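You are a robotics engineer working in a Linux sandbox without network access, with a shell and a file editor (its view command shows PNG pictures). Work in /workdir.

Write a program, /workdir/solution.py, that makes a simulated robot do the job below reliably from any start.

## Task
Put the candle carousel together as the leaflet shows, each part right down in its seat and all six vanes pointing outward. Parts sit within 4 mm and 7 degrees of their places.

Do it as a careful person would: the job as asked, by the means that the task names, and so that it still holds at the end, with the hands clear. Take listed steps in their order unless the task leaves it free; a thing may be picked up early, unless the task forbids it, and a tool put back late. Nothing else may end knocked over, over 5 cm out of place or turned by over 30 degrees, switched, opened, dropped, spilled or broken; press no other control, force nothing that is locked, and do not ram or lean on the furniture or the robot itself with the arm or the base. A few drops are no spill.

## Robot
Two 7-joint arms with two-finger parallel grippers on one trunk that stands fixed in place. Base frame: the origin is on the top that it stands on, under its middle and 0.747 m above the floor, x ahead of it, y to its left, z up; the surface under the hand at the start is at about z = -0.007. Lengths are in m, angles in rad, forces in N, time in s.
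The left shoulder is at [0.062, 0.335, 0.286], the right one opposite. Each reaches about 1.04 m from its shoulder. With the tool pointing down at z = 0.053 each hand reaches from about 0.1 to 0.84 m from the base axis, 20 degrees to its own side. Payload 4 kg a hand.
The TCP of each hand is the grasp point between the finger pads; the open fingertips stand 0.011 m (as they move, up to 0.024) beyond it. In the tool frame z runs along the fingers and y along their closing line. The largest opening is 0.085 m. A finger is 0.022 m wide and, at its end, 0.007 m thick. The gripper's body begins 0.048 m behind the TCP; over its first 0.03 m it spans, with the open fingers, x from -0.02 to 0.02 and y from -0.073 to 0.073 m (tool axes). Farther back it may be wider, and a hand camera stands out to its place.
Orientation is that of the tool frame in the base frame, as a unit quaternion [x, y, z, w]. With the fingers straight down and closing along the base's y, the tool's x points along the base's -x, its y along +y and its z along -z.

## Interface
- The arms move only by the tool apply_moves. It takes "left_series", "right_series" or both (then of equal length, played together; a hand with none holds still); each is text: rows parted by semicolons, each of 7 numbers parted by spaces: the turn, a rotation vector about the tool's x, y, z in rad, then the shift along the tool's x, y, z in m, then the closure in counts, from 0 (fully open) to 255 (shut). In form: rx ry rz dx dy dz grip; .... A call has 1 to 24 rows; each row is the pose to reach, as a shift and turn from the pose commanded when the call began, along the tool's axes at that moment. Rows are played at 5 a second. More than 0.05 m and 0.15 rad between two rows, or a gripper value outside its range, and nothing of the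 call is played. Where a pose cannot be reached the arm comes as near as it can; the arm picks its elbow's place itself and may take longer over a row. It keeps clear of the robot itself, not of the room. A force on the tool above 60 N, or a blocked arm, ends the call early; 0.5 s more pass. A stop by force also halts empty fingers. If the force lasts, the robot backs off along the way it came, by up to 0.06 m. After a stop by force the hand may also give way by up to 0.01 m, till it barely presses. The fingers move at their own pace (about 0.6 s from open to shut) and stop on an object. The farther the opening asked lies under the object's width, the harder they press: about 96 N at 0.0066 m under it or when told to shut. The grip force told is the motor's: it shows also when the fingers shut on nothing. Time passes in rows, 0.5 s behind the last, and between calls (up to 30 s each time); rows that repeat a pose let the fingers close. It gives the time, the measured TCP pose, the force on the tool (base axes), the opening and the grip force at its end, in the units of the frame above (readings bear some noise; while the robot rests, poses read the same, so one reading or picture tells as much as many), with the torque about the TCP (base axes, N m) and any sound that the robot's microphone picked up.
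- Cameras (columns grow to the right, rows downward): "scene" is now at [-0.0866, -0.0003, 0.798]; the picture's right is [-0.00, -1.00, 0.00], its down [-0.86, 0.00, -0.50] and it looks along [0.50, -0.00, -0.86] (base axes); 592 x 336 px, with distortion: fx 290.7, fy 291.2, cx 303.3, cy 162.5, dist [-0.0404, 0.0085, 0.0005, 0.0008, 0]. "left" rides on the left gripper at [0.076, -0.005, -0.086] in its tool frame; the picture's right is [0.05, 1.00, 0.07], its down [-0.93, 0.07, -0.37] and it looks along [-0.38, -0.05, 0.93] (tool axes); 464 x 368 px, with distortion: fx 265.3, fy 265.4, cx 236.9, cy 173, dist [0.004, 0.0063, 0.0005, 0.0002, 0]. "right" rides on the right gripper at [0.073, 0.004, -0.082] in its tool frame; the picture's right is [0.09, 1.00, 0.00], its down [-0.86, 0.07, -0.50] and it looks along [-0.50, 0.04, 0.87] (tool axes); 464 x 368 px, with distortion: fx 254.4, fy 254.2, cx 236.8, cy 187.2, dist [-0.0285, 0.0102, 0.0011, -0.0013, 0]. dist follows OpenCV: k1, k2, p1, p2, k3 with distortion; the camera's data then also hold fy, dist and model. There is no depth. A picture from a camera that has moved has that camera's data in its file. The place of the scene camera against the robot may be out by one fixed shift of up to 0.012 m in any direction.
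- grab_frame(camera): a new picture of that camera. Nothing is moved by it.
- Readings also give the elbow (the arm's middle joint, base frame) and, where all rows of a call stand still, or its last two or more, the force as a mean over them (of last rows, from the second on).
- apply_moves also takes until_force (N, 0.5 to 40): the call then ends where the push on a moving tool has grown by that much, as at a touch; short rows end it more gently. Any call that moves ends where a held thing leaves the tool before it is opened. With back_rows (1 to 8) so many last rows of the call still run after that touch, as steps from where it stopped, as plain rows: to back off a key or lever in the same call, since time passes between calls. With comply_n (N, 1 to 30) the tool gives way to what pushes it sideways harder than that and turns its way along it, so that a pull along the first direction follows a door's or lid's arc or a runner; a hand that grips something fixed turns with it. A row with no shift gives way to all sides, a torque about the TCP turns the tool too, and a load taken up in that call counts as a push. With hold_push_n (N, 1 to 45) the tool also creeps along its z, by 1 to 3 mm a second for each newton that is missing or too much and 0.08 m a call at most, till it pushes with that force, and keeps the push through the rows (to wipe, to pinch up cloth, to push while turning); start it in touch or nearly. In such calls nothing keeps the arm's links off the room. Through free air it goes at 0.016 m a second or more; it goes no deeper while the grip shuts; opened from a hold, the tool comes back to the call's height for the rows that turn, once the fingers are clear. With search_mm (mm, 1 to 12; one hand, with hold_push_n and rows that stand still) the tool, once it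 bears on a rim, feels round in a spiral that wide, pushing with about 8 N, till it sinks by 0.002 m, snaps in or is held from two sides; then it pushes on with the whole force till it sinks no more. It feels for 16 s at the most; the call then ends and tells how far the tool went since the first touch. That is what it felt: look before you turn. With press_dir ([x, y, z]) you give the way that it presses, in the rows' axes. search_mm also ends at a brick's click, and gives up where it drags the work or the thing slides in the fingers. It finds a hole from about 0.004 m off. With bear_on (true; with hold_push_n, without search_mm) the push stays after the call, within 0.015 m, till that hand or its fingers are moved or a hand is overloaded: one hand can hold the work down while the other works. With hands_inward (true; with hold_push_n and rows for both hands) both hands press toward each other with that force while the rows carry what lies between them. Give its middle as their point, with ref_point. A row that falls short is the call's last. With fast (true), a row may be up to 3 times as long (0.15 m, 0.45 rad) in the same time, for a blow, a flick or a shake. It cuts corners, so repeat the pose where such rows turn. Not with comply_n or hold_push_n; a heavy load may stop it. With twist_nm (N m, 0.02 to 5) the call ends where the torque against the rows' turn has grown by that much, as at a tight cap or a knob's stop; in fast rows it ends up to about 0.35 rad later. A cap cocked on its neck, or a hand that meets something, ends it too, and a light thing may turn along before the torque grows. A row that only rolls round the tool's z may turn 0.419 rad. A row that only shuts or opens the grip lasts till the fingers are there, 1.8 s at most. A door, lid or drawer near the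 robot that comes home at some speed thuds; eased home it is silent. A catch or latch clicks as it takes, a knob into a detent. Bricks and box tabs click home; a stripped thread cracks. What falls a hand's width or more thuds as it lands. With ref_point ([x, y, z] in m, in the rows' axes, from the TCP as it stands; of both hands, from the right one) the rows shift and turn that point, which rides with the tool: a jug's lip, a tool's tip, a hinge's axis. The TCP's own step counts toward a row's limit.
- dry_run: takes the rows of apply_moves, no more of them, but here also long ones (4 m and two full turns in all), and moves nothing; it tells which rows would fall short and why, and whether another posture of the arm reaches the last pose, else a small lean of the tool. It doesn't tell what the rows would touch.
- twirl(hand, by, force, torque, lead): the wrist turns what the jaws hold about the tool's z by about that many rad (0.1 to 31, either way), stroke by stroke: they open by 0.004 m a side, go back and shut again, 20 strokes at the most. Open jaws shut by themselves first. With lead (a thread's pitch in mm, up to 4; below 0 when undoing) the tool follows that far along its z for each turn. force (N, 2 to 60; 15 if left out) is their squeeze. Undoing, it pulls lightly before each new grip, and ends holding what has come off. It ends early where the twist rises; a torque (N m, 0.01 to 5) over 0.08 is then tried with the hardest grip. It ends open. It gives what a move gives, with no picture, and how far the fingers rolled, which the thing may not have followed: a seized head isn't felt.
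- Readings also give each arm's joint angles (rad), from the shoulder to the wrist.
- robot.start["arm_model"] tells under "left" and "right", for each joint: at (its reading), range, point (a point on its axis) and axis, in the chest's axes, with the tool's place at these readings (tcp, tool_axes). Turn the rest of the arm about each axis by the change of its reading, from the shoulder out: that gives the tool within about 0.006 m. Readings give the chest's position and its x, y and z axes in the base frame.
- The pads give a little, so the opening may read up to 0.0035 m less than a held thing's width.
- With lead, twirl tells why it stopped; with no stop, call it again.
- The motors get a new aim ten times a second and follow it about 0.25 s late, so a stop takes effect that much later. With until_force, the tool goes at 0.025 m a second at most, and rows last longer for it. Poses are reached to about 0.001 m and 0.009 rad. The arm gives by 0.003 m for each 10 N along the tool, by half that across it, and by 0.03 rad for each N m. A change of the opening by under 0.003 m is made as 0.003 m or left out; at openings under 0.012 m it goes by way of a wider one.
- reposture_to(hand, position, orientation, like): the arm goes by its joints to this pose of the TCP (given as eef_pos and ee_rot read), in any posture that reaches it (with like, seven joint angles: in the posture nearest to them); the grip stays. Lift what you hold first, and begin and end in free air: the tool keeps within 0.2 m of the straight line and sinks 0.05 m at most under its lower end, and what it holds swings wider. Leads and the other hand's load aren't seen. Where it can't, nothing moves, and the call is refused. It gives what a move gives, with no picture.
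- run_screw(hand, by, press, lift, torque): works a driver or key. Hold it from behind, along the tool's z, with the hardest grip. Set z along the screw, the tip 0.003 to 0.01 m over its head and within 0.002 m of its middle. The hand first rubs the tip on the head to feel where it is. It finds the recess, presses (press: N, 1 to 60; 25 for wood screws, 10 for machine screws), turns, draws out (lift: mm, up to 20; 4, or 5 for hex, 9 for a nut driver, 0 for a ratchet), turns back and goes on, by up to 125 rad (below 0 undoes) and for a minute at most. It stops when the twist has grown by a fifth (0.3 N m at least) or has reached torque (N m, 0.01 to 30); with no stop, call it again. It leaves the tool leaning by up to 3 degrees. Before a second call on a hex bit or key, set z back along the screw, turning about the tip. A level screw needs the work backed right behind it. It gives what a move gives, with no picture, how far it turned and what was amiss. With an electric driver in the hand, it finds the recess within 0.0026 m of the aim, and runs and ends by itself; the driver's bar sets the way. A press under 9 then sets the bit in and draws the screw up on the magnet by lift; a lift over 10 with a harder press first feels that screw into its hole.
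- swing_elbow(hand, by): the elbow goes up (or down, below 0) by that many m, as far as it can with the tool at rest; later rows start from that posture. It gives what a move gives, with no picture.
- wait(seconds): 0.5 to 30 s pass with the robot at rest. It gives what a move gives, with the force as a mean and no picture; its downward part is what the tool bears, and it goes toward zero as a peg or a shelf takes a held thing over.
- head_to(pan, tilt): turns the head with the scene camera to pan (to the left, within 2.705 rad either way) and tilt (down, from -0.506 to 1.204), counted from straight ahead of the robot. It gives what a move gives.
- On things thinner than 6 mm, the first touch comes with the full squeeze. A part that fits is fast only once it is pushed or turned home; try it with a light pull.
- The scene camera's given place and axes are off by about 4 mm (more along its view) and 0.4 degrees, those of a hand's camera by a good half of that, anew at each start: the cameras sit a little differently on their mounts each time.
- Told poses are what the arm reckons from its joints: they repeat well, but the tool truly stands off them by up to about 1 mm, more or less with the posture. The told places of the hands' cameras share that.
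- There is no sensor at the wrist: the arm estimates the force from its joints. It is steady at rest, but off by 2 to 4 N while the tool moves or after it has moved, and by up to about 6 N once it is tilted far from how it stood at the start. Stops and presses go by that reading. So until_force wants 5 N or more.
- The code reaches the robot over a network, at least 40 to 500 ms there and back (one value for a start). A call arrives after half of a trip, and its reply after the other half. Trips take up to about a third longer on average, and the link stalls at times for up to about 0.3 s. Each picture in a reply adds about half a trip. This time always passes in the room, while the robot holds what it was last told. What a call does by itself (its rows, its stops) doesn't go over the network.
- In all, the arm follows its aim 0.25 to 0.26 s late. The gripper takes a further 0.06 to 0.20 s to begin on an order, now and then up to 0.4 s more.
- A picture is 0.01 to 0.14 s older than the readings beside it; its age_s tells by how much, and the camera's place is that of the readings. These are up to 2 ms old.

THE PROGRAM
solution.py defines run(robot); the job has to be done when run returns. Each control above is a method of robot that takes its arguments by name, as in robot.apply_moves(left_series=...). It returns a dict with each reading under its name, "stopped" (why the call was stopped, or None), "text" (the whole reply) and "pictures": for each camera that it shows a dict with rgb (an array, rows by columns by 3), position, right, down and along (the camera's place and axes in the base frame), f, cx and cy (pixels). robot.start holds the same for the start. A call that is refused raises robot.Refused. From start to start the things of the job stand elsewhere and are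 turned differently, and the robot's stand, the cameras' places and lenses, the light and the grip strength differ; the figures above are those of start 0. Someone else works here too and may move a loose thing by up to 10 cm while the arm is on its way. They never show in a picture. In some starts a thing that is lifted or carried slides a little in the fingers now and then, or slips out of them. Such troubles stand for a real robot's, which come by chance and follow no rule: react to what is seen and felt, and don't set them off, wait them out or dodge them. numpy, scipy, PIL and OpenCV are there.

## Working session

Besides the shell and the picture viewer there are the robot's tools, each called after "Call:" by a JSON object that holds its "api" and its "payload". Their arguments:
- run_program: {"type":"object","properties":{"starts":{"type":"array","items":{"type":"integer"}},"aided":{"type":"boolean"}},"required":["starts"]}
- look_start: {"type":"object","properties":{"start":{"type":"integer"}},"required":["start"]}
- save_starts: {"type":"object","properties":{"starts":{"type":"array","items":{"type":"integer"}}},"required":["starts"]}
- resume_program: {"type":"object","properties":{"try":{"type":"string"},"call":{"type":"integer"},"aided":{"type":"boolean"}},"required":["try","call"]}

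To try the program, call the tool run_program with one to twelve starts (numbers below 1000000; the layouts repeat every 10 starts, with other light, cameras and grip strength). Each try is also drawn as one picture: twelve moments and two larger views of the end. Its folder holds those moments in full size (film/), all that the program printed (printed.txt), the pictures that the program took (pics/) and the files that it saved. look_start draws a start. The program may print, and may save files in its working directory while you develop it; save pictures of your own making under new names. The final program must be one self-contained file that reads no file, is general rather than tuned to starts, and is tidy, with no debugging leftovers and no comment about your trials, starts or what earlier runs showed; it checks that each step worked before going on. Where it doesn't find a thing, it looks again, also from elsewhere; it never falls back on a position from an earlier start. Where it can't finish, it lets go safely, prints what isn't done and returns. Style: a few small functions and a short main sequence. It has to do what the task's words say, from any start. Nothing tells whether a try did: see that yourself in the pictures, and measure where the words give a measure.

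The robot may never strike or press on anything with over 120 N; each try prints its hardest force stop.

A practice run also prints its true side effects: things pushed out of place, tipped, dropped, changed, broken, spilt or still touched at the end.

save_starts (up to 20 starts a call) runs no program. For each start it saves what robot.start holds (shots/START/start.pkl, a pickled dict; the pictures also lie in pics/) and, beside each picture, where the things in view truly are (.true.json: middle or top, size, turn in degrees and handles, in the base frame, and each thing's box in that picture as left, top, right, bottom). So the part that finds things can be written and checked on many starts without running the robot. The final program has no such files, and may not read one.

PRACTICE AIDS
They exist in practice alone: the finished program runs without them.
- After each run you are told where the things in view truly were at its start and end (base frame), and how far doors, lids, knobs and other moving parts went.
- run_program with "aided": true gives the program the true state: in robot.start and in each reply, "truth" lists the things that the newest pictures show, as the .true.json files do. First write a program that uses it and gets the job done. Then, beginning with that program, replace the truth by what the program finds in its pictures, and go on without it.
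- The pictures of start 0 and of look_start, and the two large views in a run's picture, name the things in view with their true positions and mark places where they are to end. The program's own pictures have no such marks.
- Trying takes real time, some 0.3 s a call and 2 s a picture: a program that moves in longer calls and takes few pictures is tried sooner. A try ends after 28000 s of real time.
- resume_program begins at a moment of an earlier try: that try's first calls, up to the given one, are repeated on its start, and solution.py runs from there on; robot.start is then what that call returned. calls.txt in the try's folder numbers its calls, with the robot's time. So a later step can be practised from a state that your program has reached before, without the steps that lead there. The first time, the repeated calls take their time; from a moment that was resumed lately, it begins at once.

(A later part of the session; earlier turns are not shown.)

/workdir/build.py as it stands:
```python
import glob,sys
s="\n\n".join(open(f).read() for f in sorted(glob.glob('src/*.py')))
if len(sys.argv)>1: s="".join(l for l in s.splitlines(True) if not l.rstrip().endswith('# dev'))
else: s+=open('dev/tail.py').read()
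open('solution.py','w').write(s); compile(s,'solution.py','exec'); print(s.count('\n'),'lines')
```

```bash
cd /workdir && cat src/10_geom.py src/20_models.py
```

```text
"""Assembles the candle carousel with the right hand, guided by that hand's camera.

Every part has a solid model. Parts are found by colour and shape, measured by fitting the
model's outline to the pictures, and seated by a guarded push whose depth is checked.
"""
import collections
import functools
import itertools

import cv2
import numpy as np
from scipy import ndimage
from scipy.spatial import ConvexHull
from scipy.spatial.transform import Rotation

MM = 0.001
UP = np.array([0.0, 0.0, 1.0])


class Trouble(Exception):
    """A step did not work."""


# ---------------------------------------------------------------- geometry

def unit(v):
    return v / (np.linalg.norm(v, axis=-1, keepdims=True) + 1e-12)


def pose(at=(0, 0, 0), turn=(0, 0, 0)):
    T = np.eye(4)
    T[:3, :3], T[:3, 3] = cv2.Rodrigues(np.array(turn, float))[0], at
    return T


def yawed(angle, at=(0, 0, 0)):
    return pose(at, (0, 0, angle))


def placings(places, turns):
    """A stack of poses: every turn about the vertical at every place."""
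    poses = np.repeat([yawed(a) for a in turns], len(places), 0)
    poses[:, :3, 3] = np.tile(places, (len(turns), 1))
    return poses


def inv(T):
    return np.linalg.inv(T)


def moved(T, points):
    """Points as carried by one pose, or by each of a stack of poses."""
    if T.ndim == 3:
        return points @ T[:, :3, :3].transpose(0, 2, 1) + T[:, None, :3, 3]
    return points @ T[:3, :3].T + T[:3, 3]


def raised(T, height):
    return pose(UP * height) @ T


def turn_of(T):
    return Rotation.from_matrix(T[:3, :3]).as_rotvec()


def yaw_of(T):
    return np.arctan2(T[1, 0], T[0, 0])


def aligning(a, b):
    """The shortest turn that takes direction a to direction b."""
    axis = np.cross(a, b) + [1e-9, 0, 0]
    return pose(turn=axis / np.linalg.norm(axis) * np.arctan2(np.linalg.norm(axis), np.dot(a, b)))


def around(count):
    return np.arange(count) * 2 * np.pi / count


def ring(radius, z, x=0.0, y=0.0, sides=24, phase=0.0):
    a = around(sides) + phase
    return np.c_[x + radius * np.cos(a), y + radius * np.sin(a), np.full(sides, z)]


def lathe(*profile, **where):
    """Corners of a convex body of revolution, from (z, radius) pairs."""
    return np.vstack([ring(r, z, **where) for z, r in profile])


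def box(xs, ys, zs):
    return np.array(list(itertools.product(xs, ys, zs)), float)


class Shape:
    """A union of convex solids with hole rims drawn on it; given in mm, kept in m."""

    def __init__(self, solids, rims=(), lower_rims=()):
        self.solids = [np.asarray(s) * MM for s in solids]
        self.corners = np.vstack(self.solids)
        hulls = [ConvexHull(s) for s in self.solids]
        planes = [np.unique(h.equations.round(7), axis=0) for h in hulls]
        self.planes = np.vstack(planes)
        self.firsts = np.cumsum([0] + [len(p) for p in planes[:-1]])
        edges = [(*np.delete(h.points[h.simplices[i]], k, 0), h.equations[i, :3], h.equations[j, :3])
                 for h in hulls for (i, k), j in np.ndenumerate(h.neighbors)
                 if i < j and h.equations[i, :3] @ h.equations[j, :3] < 0.9999]
        for loops, face in ((rims, UP), (lower_rims, -UP)):
            edges += [(a * MM, b * MM, face, face) for r in loops for a, b in zip(r, np.roll(r, 1, 0))]
        marks = []
        for a, b, one, other in edges:
            count = max(1, round(np.linalg.norm(b - a) / (1.5 * MM)))
            marks += [(a + (b - a) * (k + 0.5) / count, unit(b - a), one, other) for k in range(count)]
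        self.marks, self.along, self.one, self.other = np.array(marks).transpose(1, 0, 2)
        bend = (self.one * self.other).sum(1)
        self.sharp = (bend < 0.5) | (bend > 0.99999)

    @functools.lru_cache(None)
    def cloud(self, near, far):
        """Points spread over the layer between two distances from the surface."""
        points = np.random.default_rng(0).uniform(self.corners.min(0) - far, self.corners.max(0) + far, (8000, 3))
        distance = self.distance(points)
        return points[(near < distance) & (distance < far)][:600]

    def distance(self, points):
        """A lower bound of each point's distance from the shape, negative inside."""
        d = points @ self.planes[:, :3].T + self.planes[:, 3]
        return np.maximum.reduceat(d, self.firsts, axis=1).min(1)

    def hides(self, points, eye):
        """Whether the shape lies between each point and the eye."""
        at_point = points @ self.planes[:, :3].T + self.planes[:, 3] + 0.1 * MM
        slope = self.planes[:, :3] @ eye + self.planes[:, 3] - at_point + 1e-12
        cut = -at_point / slope
        enter = np.maximum.reduceat(np.where(slope < 0, cut, 0), self.firsts, axis=1)
        leave = np.minimum.reduceat(np.where(slope > 0, cut, 1), self.firsts, axis=1)
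        return (np.maximum(enter, 0) < np.minimum(leave, 1)).any(1)

    def outline(self, eye):
        """Indices of the marks that show as edges from the eye."""
        sight = eye - self.marks
        one, other = (self.one * sight).sum(1) > 0, (self.other * sight).sum(1) > 0
        picked = np.flatnonzero((one != other) | (one & self.sharp))
        return picked[~self.hides(self.marks[picked], eye)]


class Body:
    """A shape of some size at a pose in the base frame."""

    def __init__(self, shape, T, size=1.0, name=""):
        self.shape, self.T, self.size, self.name = shape, T, size, name

    @property
    def at(self):
        return self.T[:3, 3]

    @property
    def middle(self):
        return self.world(self.shape.cloud(-1, 0).mean(0))

    def local(self, points):
        return (points - self.at) @ self.T[:3, :3] / self.size

    def world(self, points):
        return moved(self.T, points * self.size)

    def distance(self, points):
        return self.shape.distance(self.local(points)) * self.size

    def hides(self, points, eye):
        return self.shape.hides(self.local(points), self.local(eye))


# ---------------------------------------------------------------- the parts (mm)

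SOCKETS = [(74.8, 0), (-74.8, 0)]
CUPS = [(38.39 * a, 66.49 * b) for a in (1, -1) for b in (1, -1)]
PEGS = [(31.55, 0), (-31.55, 0)]
SLOTS = (np.arange(6) - 2.5) * 53.74


def turned(*pieces):
    return [lathe(*profile) for profile in pieces]


def base_shape():
    solids = [lathe((0, 103.56), (16.1, 103.56), sides=6), lathe((14, 9.6), (19.8, 9.6)),
              lathe((14, 3), (40, 3), (41, 2), sides=12)]
    solids += [lathe((14, 14.57), (30.6, 14.57), x=x, y=y) for x, y in SOCKETS]
    solids += [lathe((14, r), (z, r), x=x, y=y) for x, y in CUPS for z, r in ((31.4, 9.75), (19.1, 16.4))]
    return Shape(solids, [ring(10.42, 30.6, *s) for s in SOCKETS] + [ring(6.9, 31.4, *c) for c in CUPS])


def hub_shape():
    hole = ring(4.15 * 2 ** 0.5, 24.8, x=19.18, sides=4, phase=np.pi / 4)
    return Shape([lathe((0, 32.1), (24.8, 32.1), sides=6, phase=np.pi / 6)],
                 [ring(4.08, 24.8, sides=16)] + [moved(yawed(a), hole) for a in around(6)])


def vane_shape():
    blade = np.vstack([box([x], (-w, w), (-1.2, 1.2)) for x, w in ((27.9, 8.5), (88.2, 22.1), (99.7, 16.2))])
    return Shape([box((-4.8, 30.5), (-4.8, 4.8), (0, 11.3)), box((-3.85, 3.85), (-3.85, 3.85), (-14.7, 2)),
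                  moved(pose((0, 0, 5.65), (0.436, 0, 0)), blade)])


SHAPES = {
    "base": base_shape(), "hub": hub_shape(), "vane": vane_shape(),
    "turntable": Shape([lathe((0, 48.2), (7.6, 48.2), sides=48)]
                       + [lathe((6, 2.9), (15.8, 2.9), (17.2, 1.9), x=x, sides=12) for x, _ in PEGS]
                       + turned([(6, 7.7), (28.2, 7.7), (33.2, 5.75)], [(28, 5.75), (135, 5.75)],
                                [(133, 3.85), (150.3, 3.85), (152.3, 2.6)])),
    "fir": Shape(turned([(0, 12), (13, 12)], [(12, 13.4), (25.5, 6.8)], [(25, 10.6), (39, 4.5)],
                        [(38.5, 8.8), (59.5, 0.3)])),
    "snowman": Shape(turned([(0, 12.3), (12.5, 12.3)], [(12, 4), (15.5, 8.6), (20.5, 11.4), (26.5, 11.4), (31.5, 8.6), (35, 4)],
                            [(34, 4), (38, 7.5), (41.5, 8.2), (47, 6.2)], [(46.5, 9), (48, 9)], [(47, 5.7), (56.7, 5.7)])),
    "candle": Shape(turned([(0, 5.8), (1, 6.4), (62, 6.4), (65, 4), (66.5, 0.5)])),
    "post": Shape(turned([(0, 7.8), (2, 9.3), (23, 9.3), (27.5, 6.6)], [(27, 6.6), (32, 8.6), (37.5, 6.3)],
                         [(37, 6.3), (65, 7.9), (80, 7.7), (99, 5.8)], [(98.5, 5.8), (105, 8.2), (114.5, 8.3)],
                         [(113, 3.35), (127, 3.35), (128.6, 2.2)])),
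    "beam": Shape([box((-90.2, 90.2), (-12.5, 12.5), (0, 11.1))],
                  [ring(6.3, 11.1)] + [ring(4.12, 11.1, *s, sides=16) for s in SOCKETS]),
    "rack": Shape([box((-15.1, 32.6), (-153.6, 153.6), (0, 7.2))]
                  + [box((-8.6, 8.6), (y - 8.6, y + 8.6), (5, 22.2)) for y in SLOTS]),
    "leaflet": Shape([np.vstack([box((-0.62 * z - 12, -0.62 * z), (-220, 220), [z]) for z in (low, low + 20)])
                      for low in range(0, 260, 20)]),
}

# Colour, number, rotational symmetry, and the directions in the part that can point down at rest.
Kind = collections.namedtuple("Kind", "colour count symmetry downs")
KINDS = {
    "robot": Kind("white", 0, 1, []),
    "base": Kind("wood", 1, 2, [-UP]),
    "leaflet": Kind("white", 1, 1, [-UP]),
    "turntable": Kind("pale", 1, 36, [-UP, (0.95, 0, 0.3)]),
    "vane": Kind("pale", 6, 1, [(0.05, 0, -1), (0.2, 0.41, -0.89), (0.08, -0.42, 0.9), (-0.16, 0.98, -0.07)]),
    "rack": Kind("wood", 1, 1, [-UP]),
    "beam": Kind("wood", 1, 2, [-UP, (0, 1, 0)]),
    "hub": Kind("wood", 1, 6, [-UP, UP, (1, 0, 0)]),
    "candle": Kind("red", 4, 36, [-UP, (1, 0, 0)]),
    "post": Kind("wood", 2, 36, [-UP, (1, 0, 0.01)]),
    "fir": Kind("green", 1, 36, [-UP, (0.98, 0, 0.17)]),
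    "snowman": Kind("white", 1, 36, [-UP, (1, 0, 0.06)]),
}


def fingertip(gap):
    """How far the fingertips stand beyond the TCP at this opening."""
    return (24 - 13 * (gap / 0.085) ** 2) * MM


@functools.lru_cache(None)
def hand_shape(gap_mm, camera=False):
    g, tip = gap_mm / 2, fingertip(gap_mm * MM) / MM
    joint = np.array([62 + g / 6, -64 - g / 2])
    finger = [np.vstack([box((-11.5, 11.5), (g, g + 7), (tip - 39, tip)), box((-8, 8), [g + 14], (tip - 39, tip - 5))]),
              np.vstack([box((-19.5, 19.5), (g, g + 15), (tip - 37, tip - 48)), box((-20, 20), (4, 21), [-85])]),
              np.vstack([box((-8, 8), (g + 10, g + 32), [tip - 43]), box((-8, 8), [joint[0] + 4], joint[1] + [-7, 7])])]
    palm = np.vstack([box((-15, 15), (-24, 24), [-48]), box((-16, 16), (-43, 43), (-75, -100))])
    return Shape([s * [1, side, 1] for s in finger for side in (1, -1)]
                 + [palm, lathe((-97, 40), (-330, 50), sides=12), box((-60, -25), (-20, 20), (-82, -122))]
                 + [box((35, 75), (-12, 12), (-100, -170)), box((60, 108), (-25, 25), (-72, -115))] * camera)


def fixtures():
    """The robot's own trunk and arm bases."""
    trunk = Shape([lathe((0, 56), (120, 56)), box((-60, 90), (-38, 38), (90, 190)), box((-120, 15), (-35, 35), (190, 700))])
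    stand = Shape([lathe((0, 52), (340, 52))])
    return [Body(trunk, pose(), name="robot")] + [Body(stand, pose((0.06, y, 0)), name="robot") for y in (0.33, -0.33)]
```

```bash
cd /workdir && cat src/30_vision.py src/40_search.py
```

```text
# ---------------------------------------------------------------- measuring by outlines

FAINT = 0.04


class View:
    """A picture of the hand's camera. `mount` corrects the camera's stated pose."""

    def __init__(self, picture, mount, hand):
        self.rgb, self.mount, self.hand = picture["rgb"], mount, hand
        axes = np.array([picture["right"], picture["down"], picture["along"]]).T
        self.stated = pose(picture["position"], Rotation.from_matrix(axes).as_rotvec())
        self.focal = np.array([picture["f"], picture.get("fy", picture["f"])])
        self.centre = np.array([picture["cx"], picture["cy"]])
        self.dist = picture.get("dist", np.zeros(5))
        mix = np.float32([[0.3, 0.5, 0.2], [0.6, 0, -0.6], [0.35, -0.7, 0.35]])
        fine = cv2.resize(np.float32(self.rgb) @ mix.T, None, fx=2, fy=2, interpolation=cv2.INTER_CUBIC)
        fine = cv2.GaussianBlur(fine, (0, 0), 1.0)
        gx, gy = (cv2.Sobel(fine, -1, *d, scale=0.25) for d in ((1, 0), (0, 1)))
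        light = cv2.GaussianBlur(fine[..., 0], (0, 0), 10) + 40
        self.slopes = np.dstack([(a * b).sum(2) / light ** 2 for a, b in ((gx, gx), (gx, gy), (gy, gy))])

    @property
    def T(self):
        return self.stated @ self.mount

    @property
    def eye(self):
        return self.T[:3, 3]

    def project(self, points):
        q = moved(inv(self.T), points)
        x, y = (np.clip(q[..., k] / np.maximum(q[..., 2], 1e-4), -1.6, 1.6) for k in (0, 1))
        k1, k2, p1, p2 = self.dist[:4]
        r = x * x + y * y
        gain = 1 + k1 * r + k2 * r * r + 2 * (p1 * y + p2 * x)
        return np.stack([x * gain + p2 * r, y * gain + p1 * r], -1) * self.focal + self.centre

    def shows(self, points, others=()):
        """Which points lie in the picture with nothing in front of them."""
        uv = self.project(points)
        seen = ((uv > 3) & (uv < np.array(self.rgb.shape[1::-1]) - 4)).all(1)
        for body in (self.hand, *others):
            bounds = self.project(body.world(body.shape.corners))
            near = seen & ((uv > bounds.min(0)) & (uv < bounds.max(0))).all(1)
            if near.any():
                seen[near] = ~body.hides(points[near], self.eye)
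        return seen

    def cover(self, body, grow):
        """The pixels that a body takes up, with a border."""
        mask = np.zeros(self.rgb.shape[:2], np.uint8)
        for corners in map(body.world, body.shape.solids):
            if ((corners - self.eye) @ self.T[:3, 2]).min() > 0:
                cv2.fillConvexPoly(mask, cv2.convexHull(np.int32(self.project(corners).round())), 1)
        return cv2.dilate(mask, None, iterations=grow) > 0

    def outline(self, body, others=()):
        """A body's visible edge points, their normals in the picture and the pixels per metre."""
        index = body.shape.outline(body.local(self.eye))
        index = index[self.shows(body.world(body.shape.marks[index]), [b for b in others if b is not body])]
        points = body.world(body.shape.marks[index])
        gain = (self.project(points[:, None] + 1e-5 * np.eye(3)) - self.project(points)[:, None]) / 1e-5
        along = np.einsum("nk,nkj->nj", body.shape.along[index] @ body.T[:3, :3].T, gain)
        return points, unit(along[:, ::-1] * [1, -1]), gain

    def contrast(self, uv, normal):
        """Strength of the edges across `normal` (n, 2) at the pixels `uv` (n, m, 2)."""
        xx, xy, yy = cv2.remap(self.slopes, np.float32(uv * 2 + 0.5), None, cv2.INTER_LINEAR).transpose(2, 0, 1)
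        a, b = np.float32(normal.T[:, :, None])
        across = np.maximum(a * a * xx + 2 * a * b * xy + b * b * yy, 0)
        return np.maximum(np.sqrt(across) - np.sqrt(np.maximum(xx + yy - across, 0)), 0)

    def nearest_edges(self, uv, normal, reach):
        """Distance in pixels from each point to the best edge along its normal, and its weight."""
        steps = np.arange(-reach - 0.5, reach + 0.6, 0.5)
        s = self.contrast(uv[:, None] + steps[:, None] * normal[:, None], normal)
        peaks = (s[:, 1:-1] > s[:, :-2]) & (s[:, 1:-1] >= s[:, 2:])
        best = (peaks * s[:, 1:-1] * np.exp(-2 * (steps[1:-1] / reach) ** 2)).argmax(1)
        before, top, after = (s[np.arange(len(s)), best + k] for k in range(3))
        shift = 0.25 * (after - before) / np.maximum(2 * top - before - after, 1e-6)
        return steps[best + 1] + np.clip(shift, -0.5, 0.5), peaks.any(1) * top ** 2 / (top ** 2 + FAINT ** 2)


def fit(body, views, play, others=(), axes=None, reaches=(6, 4, 3, 2, 2), calibrate=False):
    """Moves the body until its outline lies on the edges in the views; gives the share that does.

    `play` tells how far it may be off: three shifts (mm) and three turns (degrees) in the frame
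    `axes`. With `calibrate`, its size and the camera's mount are fitted as well.
    """
    axes = pose(body.at) if axes is None else axes
    spread = 1e-8 + np.r_[np.multiply(play[:3], MM), np.radians(play[3:]),
                          calibrate * np.array([0.05] + [3 * MM] * 3 + [0.006] * 3),
                          [0.3 * MM * (len(views) > 1)] * (3 * len(views))]
    state = np.zeros(len(spread))
    for reach in reaches:
        matrix, pull, support = np.diag(spread ** -2), -state / spread ** 2, [[0]]
        for k, view in enumerate(views):
            points, normal, gain = view.outline(body, others)
            if len(points) < 8:
                continue
            wobble = slice(13 + 3 * k, 16 + 3 * k)
            miss, weight = view.nearest_edges(view.project(points + state[wobble]), normal, reach)
            weight = weight / (1 + (miss / (0.4 * reach)) ** 2) ** 2
            g = np.einsum("nkj,nj->nk", gain, normal)
            J = np.zeros((len(miss), len(spread)))
            J[:, :3], J[:, 3:6] = g @ axes[:3, :3], np.cross(points - axes[:3, 3], g) @ axes[:3, :3]
            J[:, 6], J[:, wobble] = ((points - body.at) * g).sum(1), g
            J[:, 7:10], J[:, 10:13] = -g @ view.T[:3, :3], np.cross(g, points - view.eye) @ view.T[:3, :3]
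            matrix, pull = matrix + J.T @ (J * weight[:, None]), pull + J.T @ (weight * miss)
            support.append(weight)
        step = np.linalg.solve(matrix, pull)
        state += step
        body.T = axes @ pose(step[:3], step[3:6]) @ inv(axes) @ body.T
        if calibrate:
            body.size *= 1 + step[6]
            views[0].mount[:] = views[0].mount @ pose(step[7:10], step[10:13])
    return np.concatenate(support).mean()
# ---------------------------------------------------------------- finding by colour and shape

# log(red / green), log(blue / green) and a fifth of the log brightness
COLOURS = {"table": [(-0.3, 0.06, 0.96), (-0.34, 0.2, 0.96), (-0.18, 0.2, 0.96), (-0.1, 0.33, 0.96),
                     (-0.18, 0.05, 0.7), (-0.08, 0.15, 0.7)],
           "green": [(-0.5, -0.3, 0.78)], "white": [(-0.01, 0.02, 0.98), (0, 0.01, 0.82)], "red": [(0.85, 0.2, 0.8)],
           "pale": [(0.08, -0.18, 1.02), (0.03, -0.3, 0.92)], "wood": [(0.3, -0.25, 0.9), (0.28, -0.38, 0.8)]}


def tint(view, colour, known=()):
    """For each pixel, how surely it has the colour and how much it counts beside the known things."""
    logs = np.log(np.float32(view.rgb) + 10) @ np.float32([[1, 0, 1 / 15], [-1, -1, 1 / 15], [0, 1, 1 / 15]])
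    near = {name: np.min([cv2.subtract(logs, (*c, 0)) ** 2 @ np.ones(3, np.float32) for c in shades], 0) ** -2
            for name, shades in COLOURS.items()}
    sure = near[colour] / sum(near.values())
    weight = 1 - np.float32(view.cover(view.hand, 3))
    for body in known:
        cover = view.cover(body, 1)
        sure[cover] *= sure[cover] * (KINDS[body.name].colour != colour)
        weight[cover] *= 0.25 + 0.75 * sure[cover]
    return view, np.dstack([sure * weight, weight])


def sample(view, layers, points):
    """Mean of the layers over each row of points."""
    uv = np.rint(view.project(points)).astype(np.int32)
    height, width = layers.shape[:2]
    padded = np.pad(layers, ((1, 1), (1, 1), (0, 0)))
    return padded[np.clip(uv[..., 1], -1, height) + 1, np.clip(uv[..., 0], -1, width) + 1].mean(1)


def share(tints, points, unseen=0):
    """For each row of points, the share of the colour among what the views show there."""
    sure, seen = sum(sample(*t, points) for t in tints).T
    return (sure + 0.3 * unseen) / (seen + 0.3)


def likeness(body, tints):
    """How fully the body's silhouettes have its colour, less how much of it lies around them."""
    sums = np.zeros((2, 2))
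    for view, layers in tints:
        inside, near, far = (view.cover(body, grow) for grow in (0, 1, 5))
        sums += [layers[part].sum(0) / (part.sum() + 20) for part in (inside, far & ~near)]
    return sums[0, 0] / (sums[0, 1] + 0.1) - (sums[1, 0] + 0.1) / (sums[1, 1] + 0.1)


def table_spots(views, height):
    """Points 5 mm apart that cover the table top."""
    grid = np.dstack(np.meshgrid(np.arange(-0.1, 1.1, 5 * MM), np.arange(-0.8, 0.6, 5 * MM), height))
    blue = share([tint(v, "table") for v in views], grid.reshape(-1, 1, 3)).reshape(grid.shape[:2]) > 0.6
    labels, _ = ndimage.label(ndimage.binary_opening(blue, iterations=2))
    top = np.uint8(labels == 1 + np.bincount(labels.ravel(), minlength=2)[1:].argmax())
    return grid[cv2.fillConvexPoly(top, cv2.convexHull(cv2.findNonZero(top)), 1) > 0]


def rest_poses(name, size):
    """The ways a part can rest on the plane z = 0, with its middle over the origin."""
    for k, down in enumerate(KINDS[name].downs):
        T = aligning(unit(np.array(down)), -UP)
        x, y, _ = moved(T, SHAPES[name].cloud(-1, 0)).mean(0)
        racked = 8.6 * MM * (name == "vane" and k == 0)
        yield pose(np.multiply((-x, -y, racked - moved(T, SHAPES[name].corners)[:, 2].min()), size)) @ T


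def guesses(body, spots, tints, count):
    """The likeliest poses, apart from each other, of a body that rests as it does now."""
    width = max(2 * MM, 0.02 * np.ptp(body.shape.corners))
    core, rim = body.shape.cloud(-1, 0), body.shape.cloud(width, 3 * width)
    core, rim = body.world(core[:150]), body.world(rim[~body.shape.hides(rim, body.local(UP))][:150])

    def ranked(poses, points):
        score = share(tints, moved(poses, core[:points])) - 0.6 * share(tints, moved(poses, rim[:points]), 1)
        return poses[np.argsort(-score)]

    places = spots[share(tints, (spots + core.mean(0))[:, None]) > 0.25]
    turns = around(36)[:36 // KINDS[body.name].symmetry if body.T[2, 2] > 0.999 else 36]
    poses = placings(places[::1 + len(places) * len(turns) // 30000], turns)
    poses = ranked(ranked(poses, 12)[:2500], 80)
    nearby = placings(box(*[(-4, -2, 0, 2, 4)] * 2, [0]) * width / 2, np.radians([-6, -3, 0, 3, 6]))
    for _ in range(count):
        if len(poses):
            yield ranked(poses[0] @ nearby, 150)[0] @ body.T
            poses = poses[np.linalg.norm(poses[:, :2, 3] - poses[0, :2, 3], axis=1) > 0.02]


def find(name, size, spots, views, known, count=1):
    """The best matches for a part among all that is not known yet."""
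    tints, found = [tint(v, KINDS[name].colour, known) for v in views], []
    for rest in rest_poses(name, size):
        for T in guesses(Body(SHAPES[name], rest, size, name), spots, tints, count + 2 * (name != "base")):
            for turn in around(24)[:12 if name == "base" else 1]:
                body = Body(SHAPES[name], T @ yawed(turn), size, name)
                support = fit(body, views, (4, 4, 1, 0, 0, 5), known, reaches=(10, 7, 5, 4, 3, 2)[0 if np.ptp(body.shape.corners) > 0.17 else 2:])
                body.dbg = (likeness(body, tints), support)
                found.append((likeness(body, tints) * support ** 0.5, body))
    best = []
    for score, body in sorted(found, key=lambda f: -f[0]):
        if not any(overlap(body, other) for other in best + list(known)):
            body.score = score
            best.append(body)
    return best[:count + 1]


def overlap(one, other):
    return (other.distance(one.world(one.shape.cloud(-1, 0))) < 2 * MM).mean() > 0.15 or (
        one.name == other.name and np.linalg.norm((one.middle - other.middle)[:2]) < 0.012)
```

```bash
cd /workdir && cat src/50_arm.py src/60_plan.py src/70_job.py dev/tail.py dev/d.py
```

```text
# ---------------------------------------------------------------- the arm

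SHOULDER = np.array([0.06, -0.33, 0.286])
UPPER_ARM, FOREARM, WRIST_TO_TCP = 0.421, 0.314, 0.31
FINGERS_DOWN = pose(turn=(np.pi, 0, 0))


def wrist_of(poses):
    return poses[..., :3, 3] - WRIST_TO_TCP * poses[..., :3, 2] - SHOULDER


def joints(poses):
    """For each tool pose, the joint angles that reach it with the elbow up."""
    wrist = wrist_of(poses)
    span, bearing = np.linalg.norm(wrist, axis=1), np.arctan2(wrist[:, 1], wrist[:, 0])
    elbow = np.arccos(np.clip((span ** 2 - UPPER_ARM ** 2 - FOREARM ** 2) / (2 * UPPER_ARM * FOREARM), -1, 1))
    shoulder = np.arccos(wrist[:, 2] / span) - np.arctan2(np.sin(elbow), UPPER_ARM / FOREARM + np.cos(elbow))
    tool = Rotation.from_euler("ZY", np.c_[bearing, shoulder + elbow]).inv().as_matrix() @ poses[:, :3, :3]
    roll = np.arctan(tool[:, 1, 2] / (tool[:, 0, 2] + 1e-9))
    tool = Rotation.from_rotvec(-roll[:, None] * UP).as_matrix() @ tool
    bend, twist = np.arctan2(tool[:, 0, 2], tool[:, 2, 2]), np.arctan2(tool[:, 1, 0], -tool[:, 1, 1])
    return np.c_[bearing, shoulder, 0 * roll, elbow, -roll, bend, twist]


def strain(poses):
    """For each tool pose, a cost that grows steeply near the limits of the arm."""
    span, (bend, twist) = np.linalg.norm(wrist_of(poses), axis=1), abs(joints(poses)[:, 5:]).T
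    excess = [(span - 0.7) / 0.012, (0.3 - span) / 0.02, (bend - 1.85) / 0.12, (twist - 2.8) / 0.2, twist / 8]
    return (np.maximum(excess, 0) ** 2).sum(0)


class Arm:
    """The right arm. `aim` is the pose commanded last, `T` the measured one."""

    def __init__(self, robot):
        self.robot, self.reply, self.closure, self.mount = robot, robot.start, 0, np.eye(4)
        self.aim = self.T
        self.camera = inv(self.T) @ self.look().stated

    @property
    def T(self):
        return pose(self.reply["right_eef_pos"], Rotation.from_quat(self.reply["right_ee_rot"]).as_rotvec())

    @property
    def gap(self):
        return self.reply["right_finger_gap"]

    def look(self):
        picture = self.robot.grab_frame(camera="right")["pictures"]["right"]
        dev_picture(self, picture)  # dev
        return View(picture, self.mount, Body(hand_shape(round(self.gap / MM)), self.T))

    def follow(self, path, **options):
        """Plays poses as rows; gives the reason if the robot stopped on the way."""
        for first in range(0, len(path), 22):
            rows = [inv(self.aim) @ T for T in path[first:first + 22]]
            series = ";".join(" ".join(f"{v:.5f}" for v in (*turn_of(r), *r[:3, 3])) + f" {self.closure}" for r in rows)
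            self.reply = self.robot.apply_moves(right_series=series, **options)
            self.aim = self.aim @ rows[-1]
            dev_move(self, options)  # dev
            if self.reply["stopped"]:
                self.aim = self.T
                return self.reply["stopped"]

    def move(self, goal, step=0.04, **options):
        way = inv(self.aim) @ goal
        count = 1 + int(max(np.linalg.norm(way[:3, 3]) / step, np.linalg.norm(turn_of(way)) / 0.14))
        shares = np.arange(1, count + 1) / count
        return self.follow([self.aim @ pose(way[:3, 3] * k, turn_of(way) * k) for k in shares], **options)

    def swing(self, goal):
        """Goes through free air by the joints, into the posture with the elbow up."""
        try:
            self.reply = self.robot.reposture_to(
                hand="right", position=goal[:3, 3].tolist(), like=joints(goal[None])[0].clip(-3, 3).tolist(),
                orientation=Rotation.from_matrix(goal[:3, :3]).as_quat().tolist())
        except self.robot.Refused as refusal:
            print("REFUSED", refusal, joints(goal[None]))  # dev
            return self.move(goal)
        self.aim = self.T if self.reply["stopped"] else goal
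        dev_move(self, "swing")  # dev
        return self.reply["stopped"]

    def jaws(self, gap):
        self.closure = int(np.clip(255 * (1 - gap / 0.0852), 0, 255))
        self.follow([self.aim])

    def aimed(self, eye, target):
        """The tool pose from which the camera looks at a target, with the picture's top outward."""
        along = unit(np.subtract(target, eye))
        right = unit(np.cross(along, (eye - SHOULDER) * [1, 1, 0]))
        camera = pose(eye)
        camera[:3, :3] = np.c_[right, np.cross(along, right), along]
        return camera @ inv(self.camera)


def park_left_hand(robot):
    start = Rotation.from_quat(robot.start["left_ee_rot"])
    x, y, z = start.inv().apply(np.subtract((0.35, 0.55, 0.35), robot.start["left_eef_pos"]))
    robot.apply_moves(left_series=";".join(f"0 0 0 {x * k:.4f} {y * k:.4f} {z * k:.4f} 0" for k in np.linspace(0, 1, 20)))
# ---------------------------------------------------------------- choosing a grasp

# Where the pads take each part (mm), its width there, and how far the fingertips reach past that point.
Hold = collections.namedtuple("Hold", "point width reach")
HOLDS = {
    "turntable": [Hold((0, 0, 112), 11.5, 16), Hold((0, 0, 60), 11.5, 14)],
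    "fir": [Hold((0, 0, 12), 26.5, 6), Hold((0, 0, 12), 26.5, 3.5)],
    "snowman": [Hold((0, 0, 12), 24.6, 6), Hold((0, 0, 12), 24.6, 3.5)],
    "candle": [Hold((0, 0, 42), 12.8, 16), Hold((0, 0, 42), 12.8, -3)],
    "post": [Hold((0, 0, 90), 17, 18), Hold((0, 0, 72), 16, 0)],
    "beam": [Hold((0, 0, 5.5), 25, 3.5)],
    "hub": [Hold((0, 0, 14), 55.6, 9)],
    "vane": [Hold((13, 0, 5.6), 9.6, 3.6)],
}
Grasp = collections.namedtuple("Grasp", "cost tool hold")


def crowding(gap, poses, bodies, table):
    """For each tool pose, a cost for how near the hand comes to things on its way straight down."""
    def cells(points):
        return np.clip((points[..., :2] - poses[0, :2, 3]) / MM + 400.5, 0, 799).astype(np.int32)

    top = np.full((800, 800), table + 0.7 * MM, np.float32)
    for corners in sorted((b.world(s) for b in bodies for s in b.shape.solids), key=lambda c: c[:, 2].max()):
        outline = np.int32((corners[:, :2] - poses[0, :2, 3]) / MM + 400.5)
        cv2.fillConvexPoly(top, cv2.convexHull(outline), corners[:, 2].max())
    hand = hand_shape(round(gap / MM), camera=True)
    points = moved(poses, np.vstack([hand.corners, hand.marks[::5]]))
    x, y = cells(points).transpose(2, 0, 1)
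    cost = np.zeros(len(poses))
    for grow, price in ((0, 50), (2, 3), (2, 1.5), (4, 0.8), (6, 0.3), (10, 0.1)):
        top = cv2.dilate(top, cv2.getStructuringElement(cv2.MORPH_ELLIPSE, (2 * grow + 1,) * 2))
        cost += price * (points[..., 2] < top[y, x]).any(1)
    return cost


def holds_on(part):
    """Ways to hold a part, as tool poses in its frame; upright ones and earlier holds cost less."""
    quarter = np.pi / 2 * (part.name == "hub")
    flips = (0, np.pi) if part.name == "vane" else (0,)
    for (rank, hold), flip, pitch in itertools.product(enumerate(HOLDS[part.name]), flips, np.radians(range(-60, 61, 10))):
        reach = hold.reach * MM - fingertip(hold.width * MM * part.size)
        tool = (yawed(np.pi + quarter + flip, np.multiply(hold.point, MM * part.size)) @ FINGERS_DOWN
                @ pose(turn=(0, pitch, 0)) @ pose(UP * reach))
        hand = Body(hand_shape(round(hold.width + 3), camera=True), tool)
        if hand.distance(part.shape.marks[::5] * part.size).min() > 0:
            yield Grasp(1.5 * rank + flip + 2 * abs(pitch), tool, hold)


def choose_grasp(part, seats, bodies, table):
    """The grasp that is roomiest where the part lies and at one of the seats, and that seat."""
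    grasps = list(holds_on(part))
    spins = placings([(0, 0, 0)], around(KINDS[part.name].symmetry))
    tools = np.array([spins @ g.tool for g in grasps])

    def costs(places, spare):
        poses = np.array([T @ tools for T in places]).swapaxes(0, 1).reshape(-1, 4, 4)
        gap = (grasps[0].hold.width + spare) * MM
        cost = crowding(gap, poses, [b for b in bodies if b is not part], table) + strain(poses)
        return (cost + 0.2 * strain(raised(poses, 0.06))).reshape(len(grasps), -1)

    taking, putting = costs([part.T], 16), costs(seats, 8)
    total = [g.cost for g in grasps] + taking.min(1) + putting.min(1)
    best = total.argmin()
    spin, (seat, turn) = taking[best].argmin(), divmod(putting[best].argmin(), len(spins))
    print("  plan", part.name, np.round([grasps[best].cost, taking[best].min(), putting[best].min()], 2))  # dev
    return Grasp(total[best], tools[best, spin], grasps[best].hold), seat, spins[turn] @ inv(spins[spin])
# ---------------------------------------------------------------- the job

SURVEY = [(0.45, -0.42), (0.68, -0.4), (0.68, -0.17), (0.48, -0.18), (0.42, 0.06), (0.24, 0.14), (0.22, -0.1)]
STANDING, FREE = (3, 3, 0.7, 0, 0, 4), (3, 3, 1, 2, 2, 4)

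# What carries each part, its seats on that carrier (mm), and how far it slides down into them.
Seating = collections.namedtuple("Seating", "carrier seats stroke")
ON_PEGS = Seating("turntable", [pose((x, y, 7.6)) for x, y in PEGS], 9.6)
SEATINGS = {
    "turntable": Seating("base", [pose((0, 0, 19.8))], 21.2),
    "fir": ON_PEGS, "snowman": ON_PEGS,
    "candle": Seating("base", [pose((x, y, 19.1)) for x, y in CUPS], 12.3),
    "post": Seating("base", [pose((x, y, 16.1)) for x, y in SOCKETS], 14.5),
    "beam": Seating("base", [pose((0, 0, 130.6))], 41.5),
    "hub": Seating("turntable", [yawed(a, (0, 0, 135)) for a in around(24)[:4]], 17.3),
    "vane": Seating("hub", [yawed(a) @ pose((19.18, 0, 24.8)) for a in around(6)], 15.5),
}


class Job:
    def __init__(self, robot):
        self.arm, self.things, self.seated, self.taken = Arm(robot), fixtures(), [], set()
        self.size, self.table, self.load = 1.0, -0.007, None

    def named(self, name):
        return [b for b in self.things if b.name == name]

    def loose(self, name):
        return [b for b in self.named(name) if b not in self.seated]

    def above_all(self, T):
        """The pose raised until the hand and its load pass over every part."""
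        top = max([self.table + 0.16] + [b.world(b.shape.corners)[:, 2].max() for b in self.seated])
        points = hand_shape(0, camera=True).corners
        if self.load:
            points = np.vstack([points, moved(self.in_hand, self.load.shape.corners * self.size)])
        T = raised(T, max(0, top + 0.025 - moved(T, points)[:, 2].min()))
        while np.linalg.norm(wrist_of(T)) > 0.71:
            T = pose(-0.005 * unit((T[:3, 3] - SHOULDER) * [1, 1, 0])) @ T
        return T

    def travel(self, goal):
        arm = self.arm
        for go, T in ((arm.move, self.above_all(arm.aim)), (arm.swing, self.above_all(goal)), (arm.move, goal)):
            if not np.allclose(T, arm.aim, atol=1e-4):
                stop = go(T)
                if stop:
                    raise Trouble(stop)

    def survey(self):
        self.arm.jaws(0.085)
        views = []
        for x, y in SURVEY:
            self.travel(self.arm.aimed((x, y, 0.48), (x, y, 0)))
            views.append(self.arm.look())
        return views

    def calibrate(self, views):
        """Finds the base, and from close views of it the parts' size, the table and the camera's mount."""
        base = find("base", 1.0, table_spots(views, self.table), views, self.things)[0]
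        fit(base, views, (9, 9, 9, 0, 0, 5), calibrate=True)
        close = []
        for twist, pitch, height in ((-1.4, 0.5, 0.11), (-0.1, 0.1, 0.17), (1.1, -0.15, 0.15), (2.3, 0.5, 0.11)):
            self.travel(yawed(twist, base.at + UP * height) @ FINGERS_DOWN @ pose(turn=(0, pitch, 0)))
            close.append(self.arm.look())
        support = fit(base, close, (9, 9, 9, 0, 0, 5), reaches=(10, 8, 6, 4, 3, 2, 2), calibrate=True)
        print("calibrated", support, base.size, base.at, self.arm.mount[:3, 3] / MM)  # dev
        self.size, self.table = base.size, base.at[2]
        self.things.append(base)

    def take_stock(self, views):
        spots = table_spots(views, self.table)
        self.things = [b for b in self.things if b in self.seated or b.name in ("robot", "base", "leaflet")]
        for name, kind in KINDS.items():
            missing = kind.count - len(self.named(name))
            if missing > 0:
                found = find(name, self.size, spots, views, self.things, missing)
                print("found", name, [(np.round(b.at, 3).tolist(), np.round(b.dbg, 2).tolist()) for b in found])  # dev
                self.things += found[:missing]

    def seat_pose(self, name, index):
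        seating = SEATINGS[name]
        seat = seating.seats[index]
        return self.named(seating.carrier)[0].T @ pose(seat[:3, 3] * MM * self.size, turn_of(seat))

    def pick(self, part, open_seats):
        arm = self.arm
        grasp, seat, spin = choose_grasp(part, [self.seat_pose(part.name, i) for i in open_seats], self.things, self.table)
        width = grasp.hold.width * MM * self.size
        goal, views = part.T @ grasp.tool, []
        back = unit(UP - goal[:3, 1] * goal[2, 1])
        rise = part.world(part.shape.corners)[:, 2].max() + 0.045 - goal[2, 3]
        for height in (None, rise):
            if height is None:
                self.travel(self.above_all(goal))
            else:
                arm.closure = int(255 * (1 - (width + 0.016) / 0.0852))
                arm.move(pose(back * height) @ goal)
            views.append(arm.look())
            before = part.T
            support = fit(part, views, FREE if part.name == "vane" else STANDING, self.things)
            like = likeness(part, [tint(views[-1], KINDS[part.name].colour, [b for b in self.things if b is not part])])
            dev_fit("approach", part, before, views[-1], support, like)  # dev
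            if like < 0.3 or support < 0.2:
                return None
            if KINDS[part.name].symmetry == 36:
                part.T = part.T @ yawed(yaw_of(inv(part.T) @ before))
            goal = part.T @ grasp.tool
        arm.move(pose(back * (rise - 0.01)) @ goal)
        arm.move(goal, until_force=6)
        arm.jaws(0)
        print("  gap", arm.gap, width)  # dev
        self.load, self.in_hand = part, inv(grasp.tool)
        self.measure_load(arm.look(), (1, 0.4, 0.7, 1, 2, 1))
        return open_seats[seat], spin

    def measure_load(self, view, play):
        part, hand = self.load, self.arm.T
        part.T = before = hand @ self.in_hand
        support = fit(part, [view], play, axes=hand @ pose(UP * 0.01))
        dev_fit("in hand", part, before, view, support, 0, hand)  # dev
        self.in_hand = inv(hand) @ part.T

    def measure_carrier(self, name, views, spins=(0,)):
        carrier = self.named(name)[0]
        before, fits = carrier.T, []
        for spin in spins:
            carrier.T = before @ yawed(spin)
            play = {"base": STANDING, "turntable": (1, 1, 0.7, 1, 1, 5), "hub": (2, 2, 0.7, 2, 2, 5)}[name]
            fits.append((fit(carrier, views, play, self.things), carrier.T))
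        support, carrier.T = max(fits, key=lambda f: f[0])
        dev_fit("carrier", carrier, before, views[-1], support, np.median([f[0] for f in fits]))  # dev
        if name == "base":
            for part in self.seated:
                part.T = carrier.T @ inv(before) @ part.T

    def place(self, index, spin):
        arm, part = self.arm, self.load
        seating = SEATINGS[part.name]
        stroke = seating.stroke * MM * self.size

        def goal():
            return self.seat_pose(part.name, index) @ spin @ inv(self.in_hand)

        arm.move(raised(arm.aim, 0.025), step=0.008)
        self.travel(raised(goal(), stroke + 0.03))
        for attempt in range(5):
            view = arm.look()
            self.measure_load(view, (1, 0.3, 1, 0.7, 3, 0.7))
            self.measure_carrier(seating.carrier, [view])
            arm.move(raised(goal(), stroke + 0.004), step=0.01)
            if attempt:
                arm.move(raised(goal(), -0.005), until_force=7)
                short = (arm.T[2, 3] - goal()[2, 3]) / MM
                print("  PUSH", part.name, attempt, "short", round(short, 1), np.round((arm.T[:2, 3] - goal()[:2, 3]) / MM, 1))  # dev
                if short < 4:
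                    break
                arm.look()
                arm.move(raised(goal(), stroke + 0.004), step=0.01)
        part.T, self.load = arm.T @ self.in_hand, None
        self.seated.append(part)
        self.taken.add((id(seating), index))
        arm.jaws(arm.gap + 0.008)
        arm.move(raised(arm.aim, 0.02), step=0.01)
        arm.move(self.above_all(arm.aim))
        arm.jaws(0.085)
        views = [arm.look()]
        before = part.T
        if part.name in ("turntable", "fir"):
            self.measure_carrier("turntable", views, around(36)[:18] - np.pi / 2)
        if part.name in ("hub", "vane"):
            self.measure_carrier("hub", views, around(36)[:6] - np.pi / 6)
        support = fit(part, views, FREE, self.things)
        dev_fit("seated", part, before, views[0], support, 0)  # dev

    def mount(self, name):
        for _ in range(3):
            print(name, self.arm.reply["clock"])  # dev
            open_seats = [i for i in range(len(SEATINGS[name].seats)) if (id(SEATINGS[name]), i) not in self.taken]
            seat = self.pick(self.loose(name)[0], open_seats)
            if seat:
                return self.place(*seat)
            self.take_stock(self.survey())


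def run(robot):
    park_left_hand(robot)
    job = Job(robot)
    views = job.survey()
    job.calibrate(views)
    job.take_stock(views)
    for name in SEATINGS:
        for _ in range(KINDS[name].count):
            job.mount(name)
    job.arm.move(raised(job.arm.aim, 0.08))
    job.arm.look()


# dev helpers
import pickle, traceback
DEV = dict(n=0)
np.set_printoptions(precision=2, suppress=True, linewidth=200)
def dev_picture(arm, picture):
    DEV["n"] += 1
    pickle.dump(dict(picture={k: v for k, v in picture.items()}, T=arm.T, gap=arm.gap, mount=arm.mount.copy()), open("p%03d.pkl" % DEV["n"], "wb"))
def dev_move(arm, options):
    r = arm.reply; e = (arm.T[:3, 3] - arm.aim[:3, 3]) / MM
    print("      mv t=%.0f" % r["clock"], np.round(arm.T[:3, 3] / MM), "e", e.round(1), np.degrees(turn_of(arm.T @ inv(arm.aim))).round(1), "F", r["right_contact_force"], "gap %.1f" % (arm.gap / MM), np.round(r["right_joint angles"], 1), options or "", r["stopped"] or "", r.get("sound", "") or "")
    if r["stopped"] and "until_force" not in options: print(r["text"])
def dev_fit(what, body, before, view, support, like, axes=None):
    R = np.eye(3) if axes is None else axes[:3, :3]
    print("  p%d" % DEV["n"], what, body.name, "q %.2f %.2f" % (support, like), ((body.at - before[:3, 3]) @ R / MM).round(1), (np.degrees(turn_of(body.T @ inv(before))) @ R).round(1))
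    pickle.dump((DEV["n"], what, body.name, body.T, body.size, before), open("fits.pkl", "ab"))
_run = run
def run(robot):
    try: _run(robot)
    except Exception: print(traceback.format_exc())
    print('\n' * 700 + ' ' * 3000)
import glob,pickle,time,sys,os
exec(open('dev/shapefit.py').read())
for f in sorted(glob.glob('src/*.py')): exec(compile(open(f).read(),f,'exec'))
NAMES={'carousel base':'base','turntable':'turntable','toy fir':'fir','toy snowman':'snowman','turned post':'post','cross beam':'beam','small candle':'candle','vane hub':'hub','vane':'vane'}
def loadview(f,mount,gap,M):
    pic=list(pickle.load(open(f,'rb'))['pictures'].values())[0]
    v=View(pic,mount,None); v.hand=Body(hand_shape(round(gap/MM)),v.stated@inv(M)); v.name=f; return v
def data(st):
    D=f'runs/006_start{st}/'; M=mountof2(st); mount=np.eye(4); o=pickle.load(open(D+'start.pkl','rb'))
    get=lambda n:[loadview(f,mount,0.085,M) for f in sorted(glob.glob(D+n+'*.pkl'))]
    bodies=[Body(SHAPES[NAMES[t['name']]],yawed(np.radians(t['yaw']),[*t['centre'][:2],t['foot_top_z'][0]]),1.0,NAMES[t['name']]) for t in o['truth'] if t['name'] in NAMES and t['name']!='vane']
    return get,mount,bodies,o['truth']
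```

```bash
cd /workdir && python build.py
```

```text
888 lines
```

Call:
{"api": "run_program", "payload": {"starts": [31,32]}}

```text
start 31: the program ran to its end; ended at 851 s after 531 calls; force stops 9, the hardest at 80 N; side effects: none; picture: runs/008_start31/film.png
truly, at the start (base frame, m): carousel base middle [0.416, -0.053, 0.018], turned 146.0 degrees; turntable middle [0.205, 0.044, 0.073], turned 164.0 degrees; toy fir middle [0.159, 0.152, 0.027], turned -58.0 degrees; toy snowman middle [0.124, -0.099, 0.026], turned 76.0 degrees; turned post middle [0.332, 0.106, 0.062], turned 157.0 degrees; turned post middle [0.41, 0.163, 0.062], turned 121.0 degrees; cross beam middle [0.538, 0.043, 0.003], turned 143.0 degrees; small candle middle [0.363, 0.151, 0.031], turned 129.0 degrees; small candle middle [0.262, 0.178, 0.031], turned 129.0 degrees; small candle middle [0.327, 0.244, 0.031], turned 141.0 degrees; small candle middle [0.304, 0.159, 0.031], turned 167.0 degrees; vane hub middle [0.528, -0.196, 0.01], turned -47.0 degrees; vane middle [0.768, -0.17, 0.019], turned -46.0 degrees; vane middle [0.729, -0.208, 0.019], turned -46.0 degrees; vane middle [0.69, -0.245, 0.019], turned -46.0 degrees; vane middle [0.651, -0.282, 0.019], turned -46.0 degrees
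truly, at the end (base frame, m): carousel base middle [0.36, 0.001, 0.018], turned 147.0 degrees; turntable middle [0.451, -0.118, 0.073], turned 106.0 degrees; toy fir middle [0.159, 0.152, 0.027], turned -58.0 degrees; toy snowman middle [0.515, 0.026, 0.012], turned -21.0 degrees; turned post middle [0.284, -0.287, 0.007], turned 56.0 degrees; turned post middle [0.35, -0.016, 0.079], turned 85.0 degrees; cross beam middle [0.541, 0.05, 0.003], turned 141.0 degrees; small candle middle [0.478, -0.192, 0.004], turned 158.0 degrees; small candle middle [0.42, -0.006, 0.022], turned -49.0 degrees; small candle middle [0.283, -0.133, 0.004], turned 82.0 degrees; small candle middle [0.494, 0.026, 0.004], turned 164.0 degrees; vane hub middle [0.408, -0.09, 0.025], turned -81.0 degrees; vane middle [0.768, -0.172, 0.019], turned -46.0 degrees; vane middle [0.38, -0.197, 0.004], turned 118.0 degrees; vane middle [0.587, -0.066, 0.008], turned -146.0 degrees; vane middle [0.516, -0.039, 0.005], turned -15.0 degrees

start 32: the program ran to its end; ended at 845 s after 546 calls; force stops 0; side effects: none; picture: runs/008_start32/film.png
truly, at the start (base frame, m): carousel base middle [0.389, -0.102, 0.014], turned 127.0 degrees; turntable middle [0.198, 0.04, 0.067], turned 150.0 degrees; toy fir middle [0.217, -0.204, 0.023], turned 32.0 degrees; toy snowman middle [0.191, 0.189, 0.022], turned 158.0 degrees; turned post middle [0.325, 0.063, 0.056], turned 142.0 degrees; turned post middle [0.26, 0.144, 0.056], turned 163.0 degrees; cross beam middle [0.565, 0.002, 0.0], turned 117.0 degrees; small candle middle [0.436, 0.146, 0.027], turned 166.0 degrees; small candle middle [0.365, 0.198, 0.027], turned 107.0 degrees; small candle middle [0.334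, 0.13, 0.027], turned 165.0 degrees; small candle middle [0.306, 0.245, 0.027], turned 159.0 degrees; vane hub middle [0.488, -0.244, 0.006], turned 172.0 degrees; vane middle [0.728, -0.36, 0.001], turned 33.0 degrees; vane middle [0.716, -0.2, 0.015], turned -44.0 degrees; vane middle [0.68, -0.237, 0.015], turned -44.0 degrees; vane middle [0.644, -0.274, 0.015], turned -44.0 degrees
truly, at the end (base frame, m): carousel base middle [0.389, -0.102, 0.014], turned 127.0 degrees; turntable middle [0.389, -0.102, 0.087], turned 119.0 degrees; toy fir middle [0.416, -0.087, 0.05], turned 26.0 degrees; toy snowman middle [0.191, 0.189, 0.022], turned 158.0 degrees; turned post middle [0.432, -0.159, 0.073], turned 81.0 degrees; turned post middle [0.346, -0.044, 0.073], turned 164.0 degrees; cross beam middle [0.389, -0.101, 0.125], turned -53.0 degrees; small candle middle [0.39, -0.16, 0.025], turned 100.0 degrees; small candle middle [0.316, -0.11, 0.045], turned 76.0 degrees; small candle middle [0.463, -0.093, 0.045], turned 66.0 degrees; vane hub middle [0.389, -0.102, 0.154], turned -49.0 degrees; vane middle [0.326, -0.114, 0.166], turned -169.0 degrees; vane middle [0.411, -0.041, 0.165], turned 71.0 degrees; vane middle [0.369, -0.163, 0.165], turned -109.0 degrees; vane middle [0.432, -0.15, 0.165], turned -49.0 degrees; vane middle [0.347, -0.053, 0.166], turned 131.0 degrees
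```

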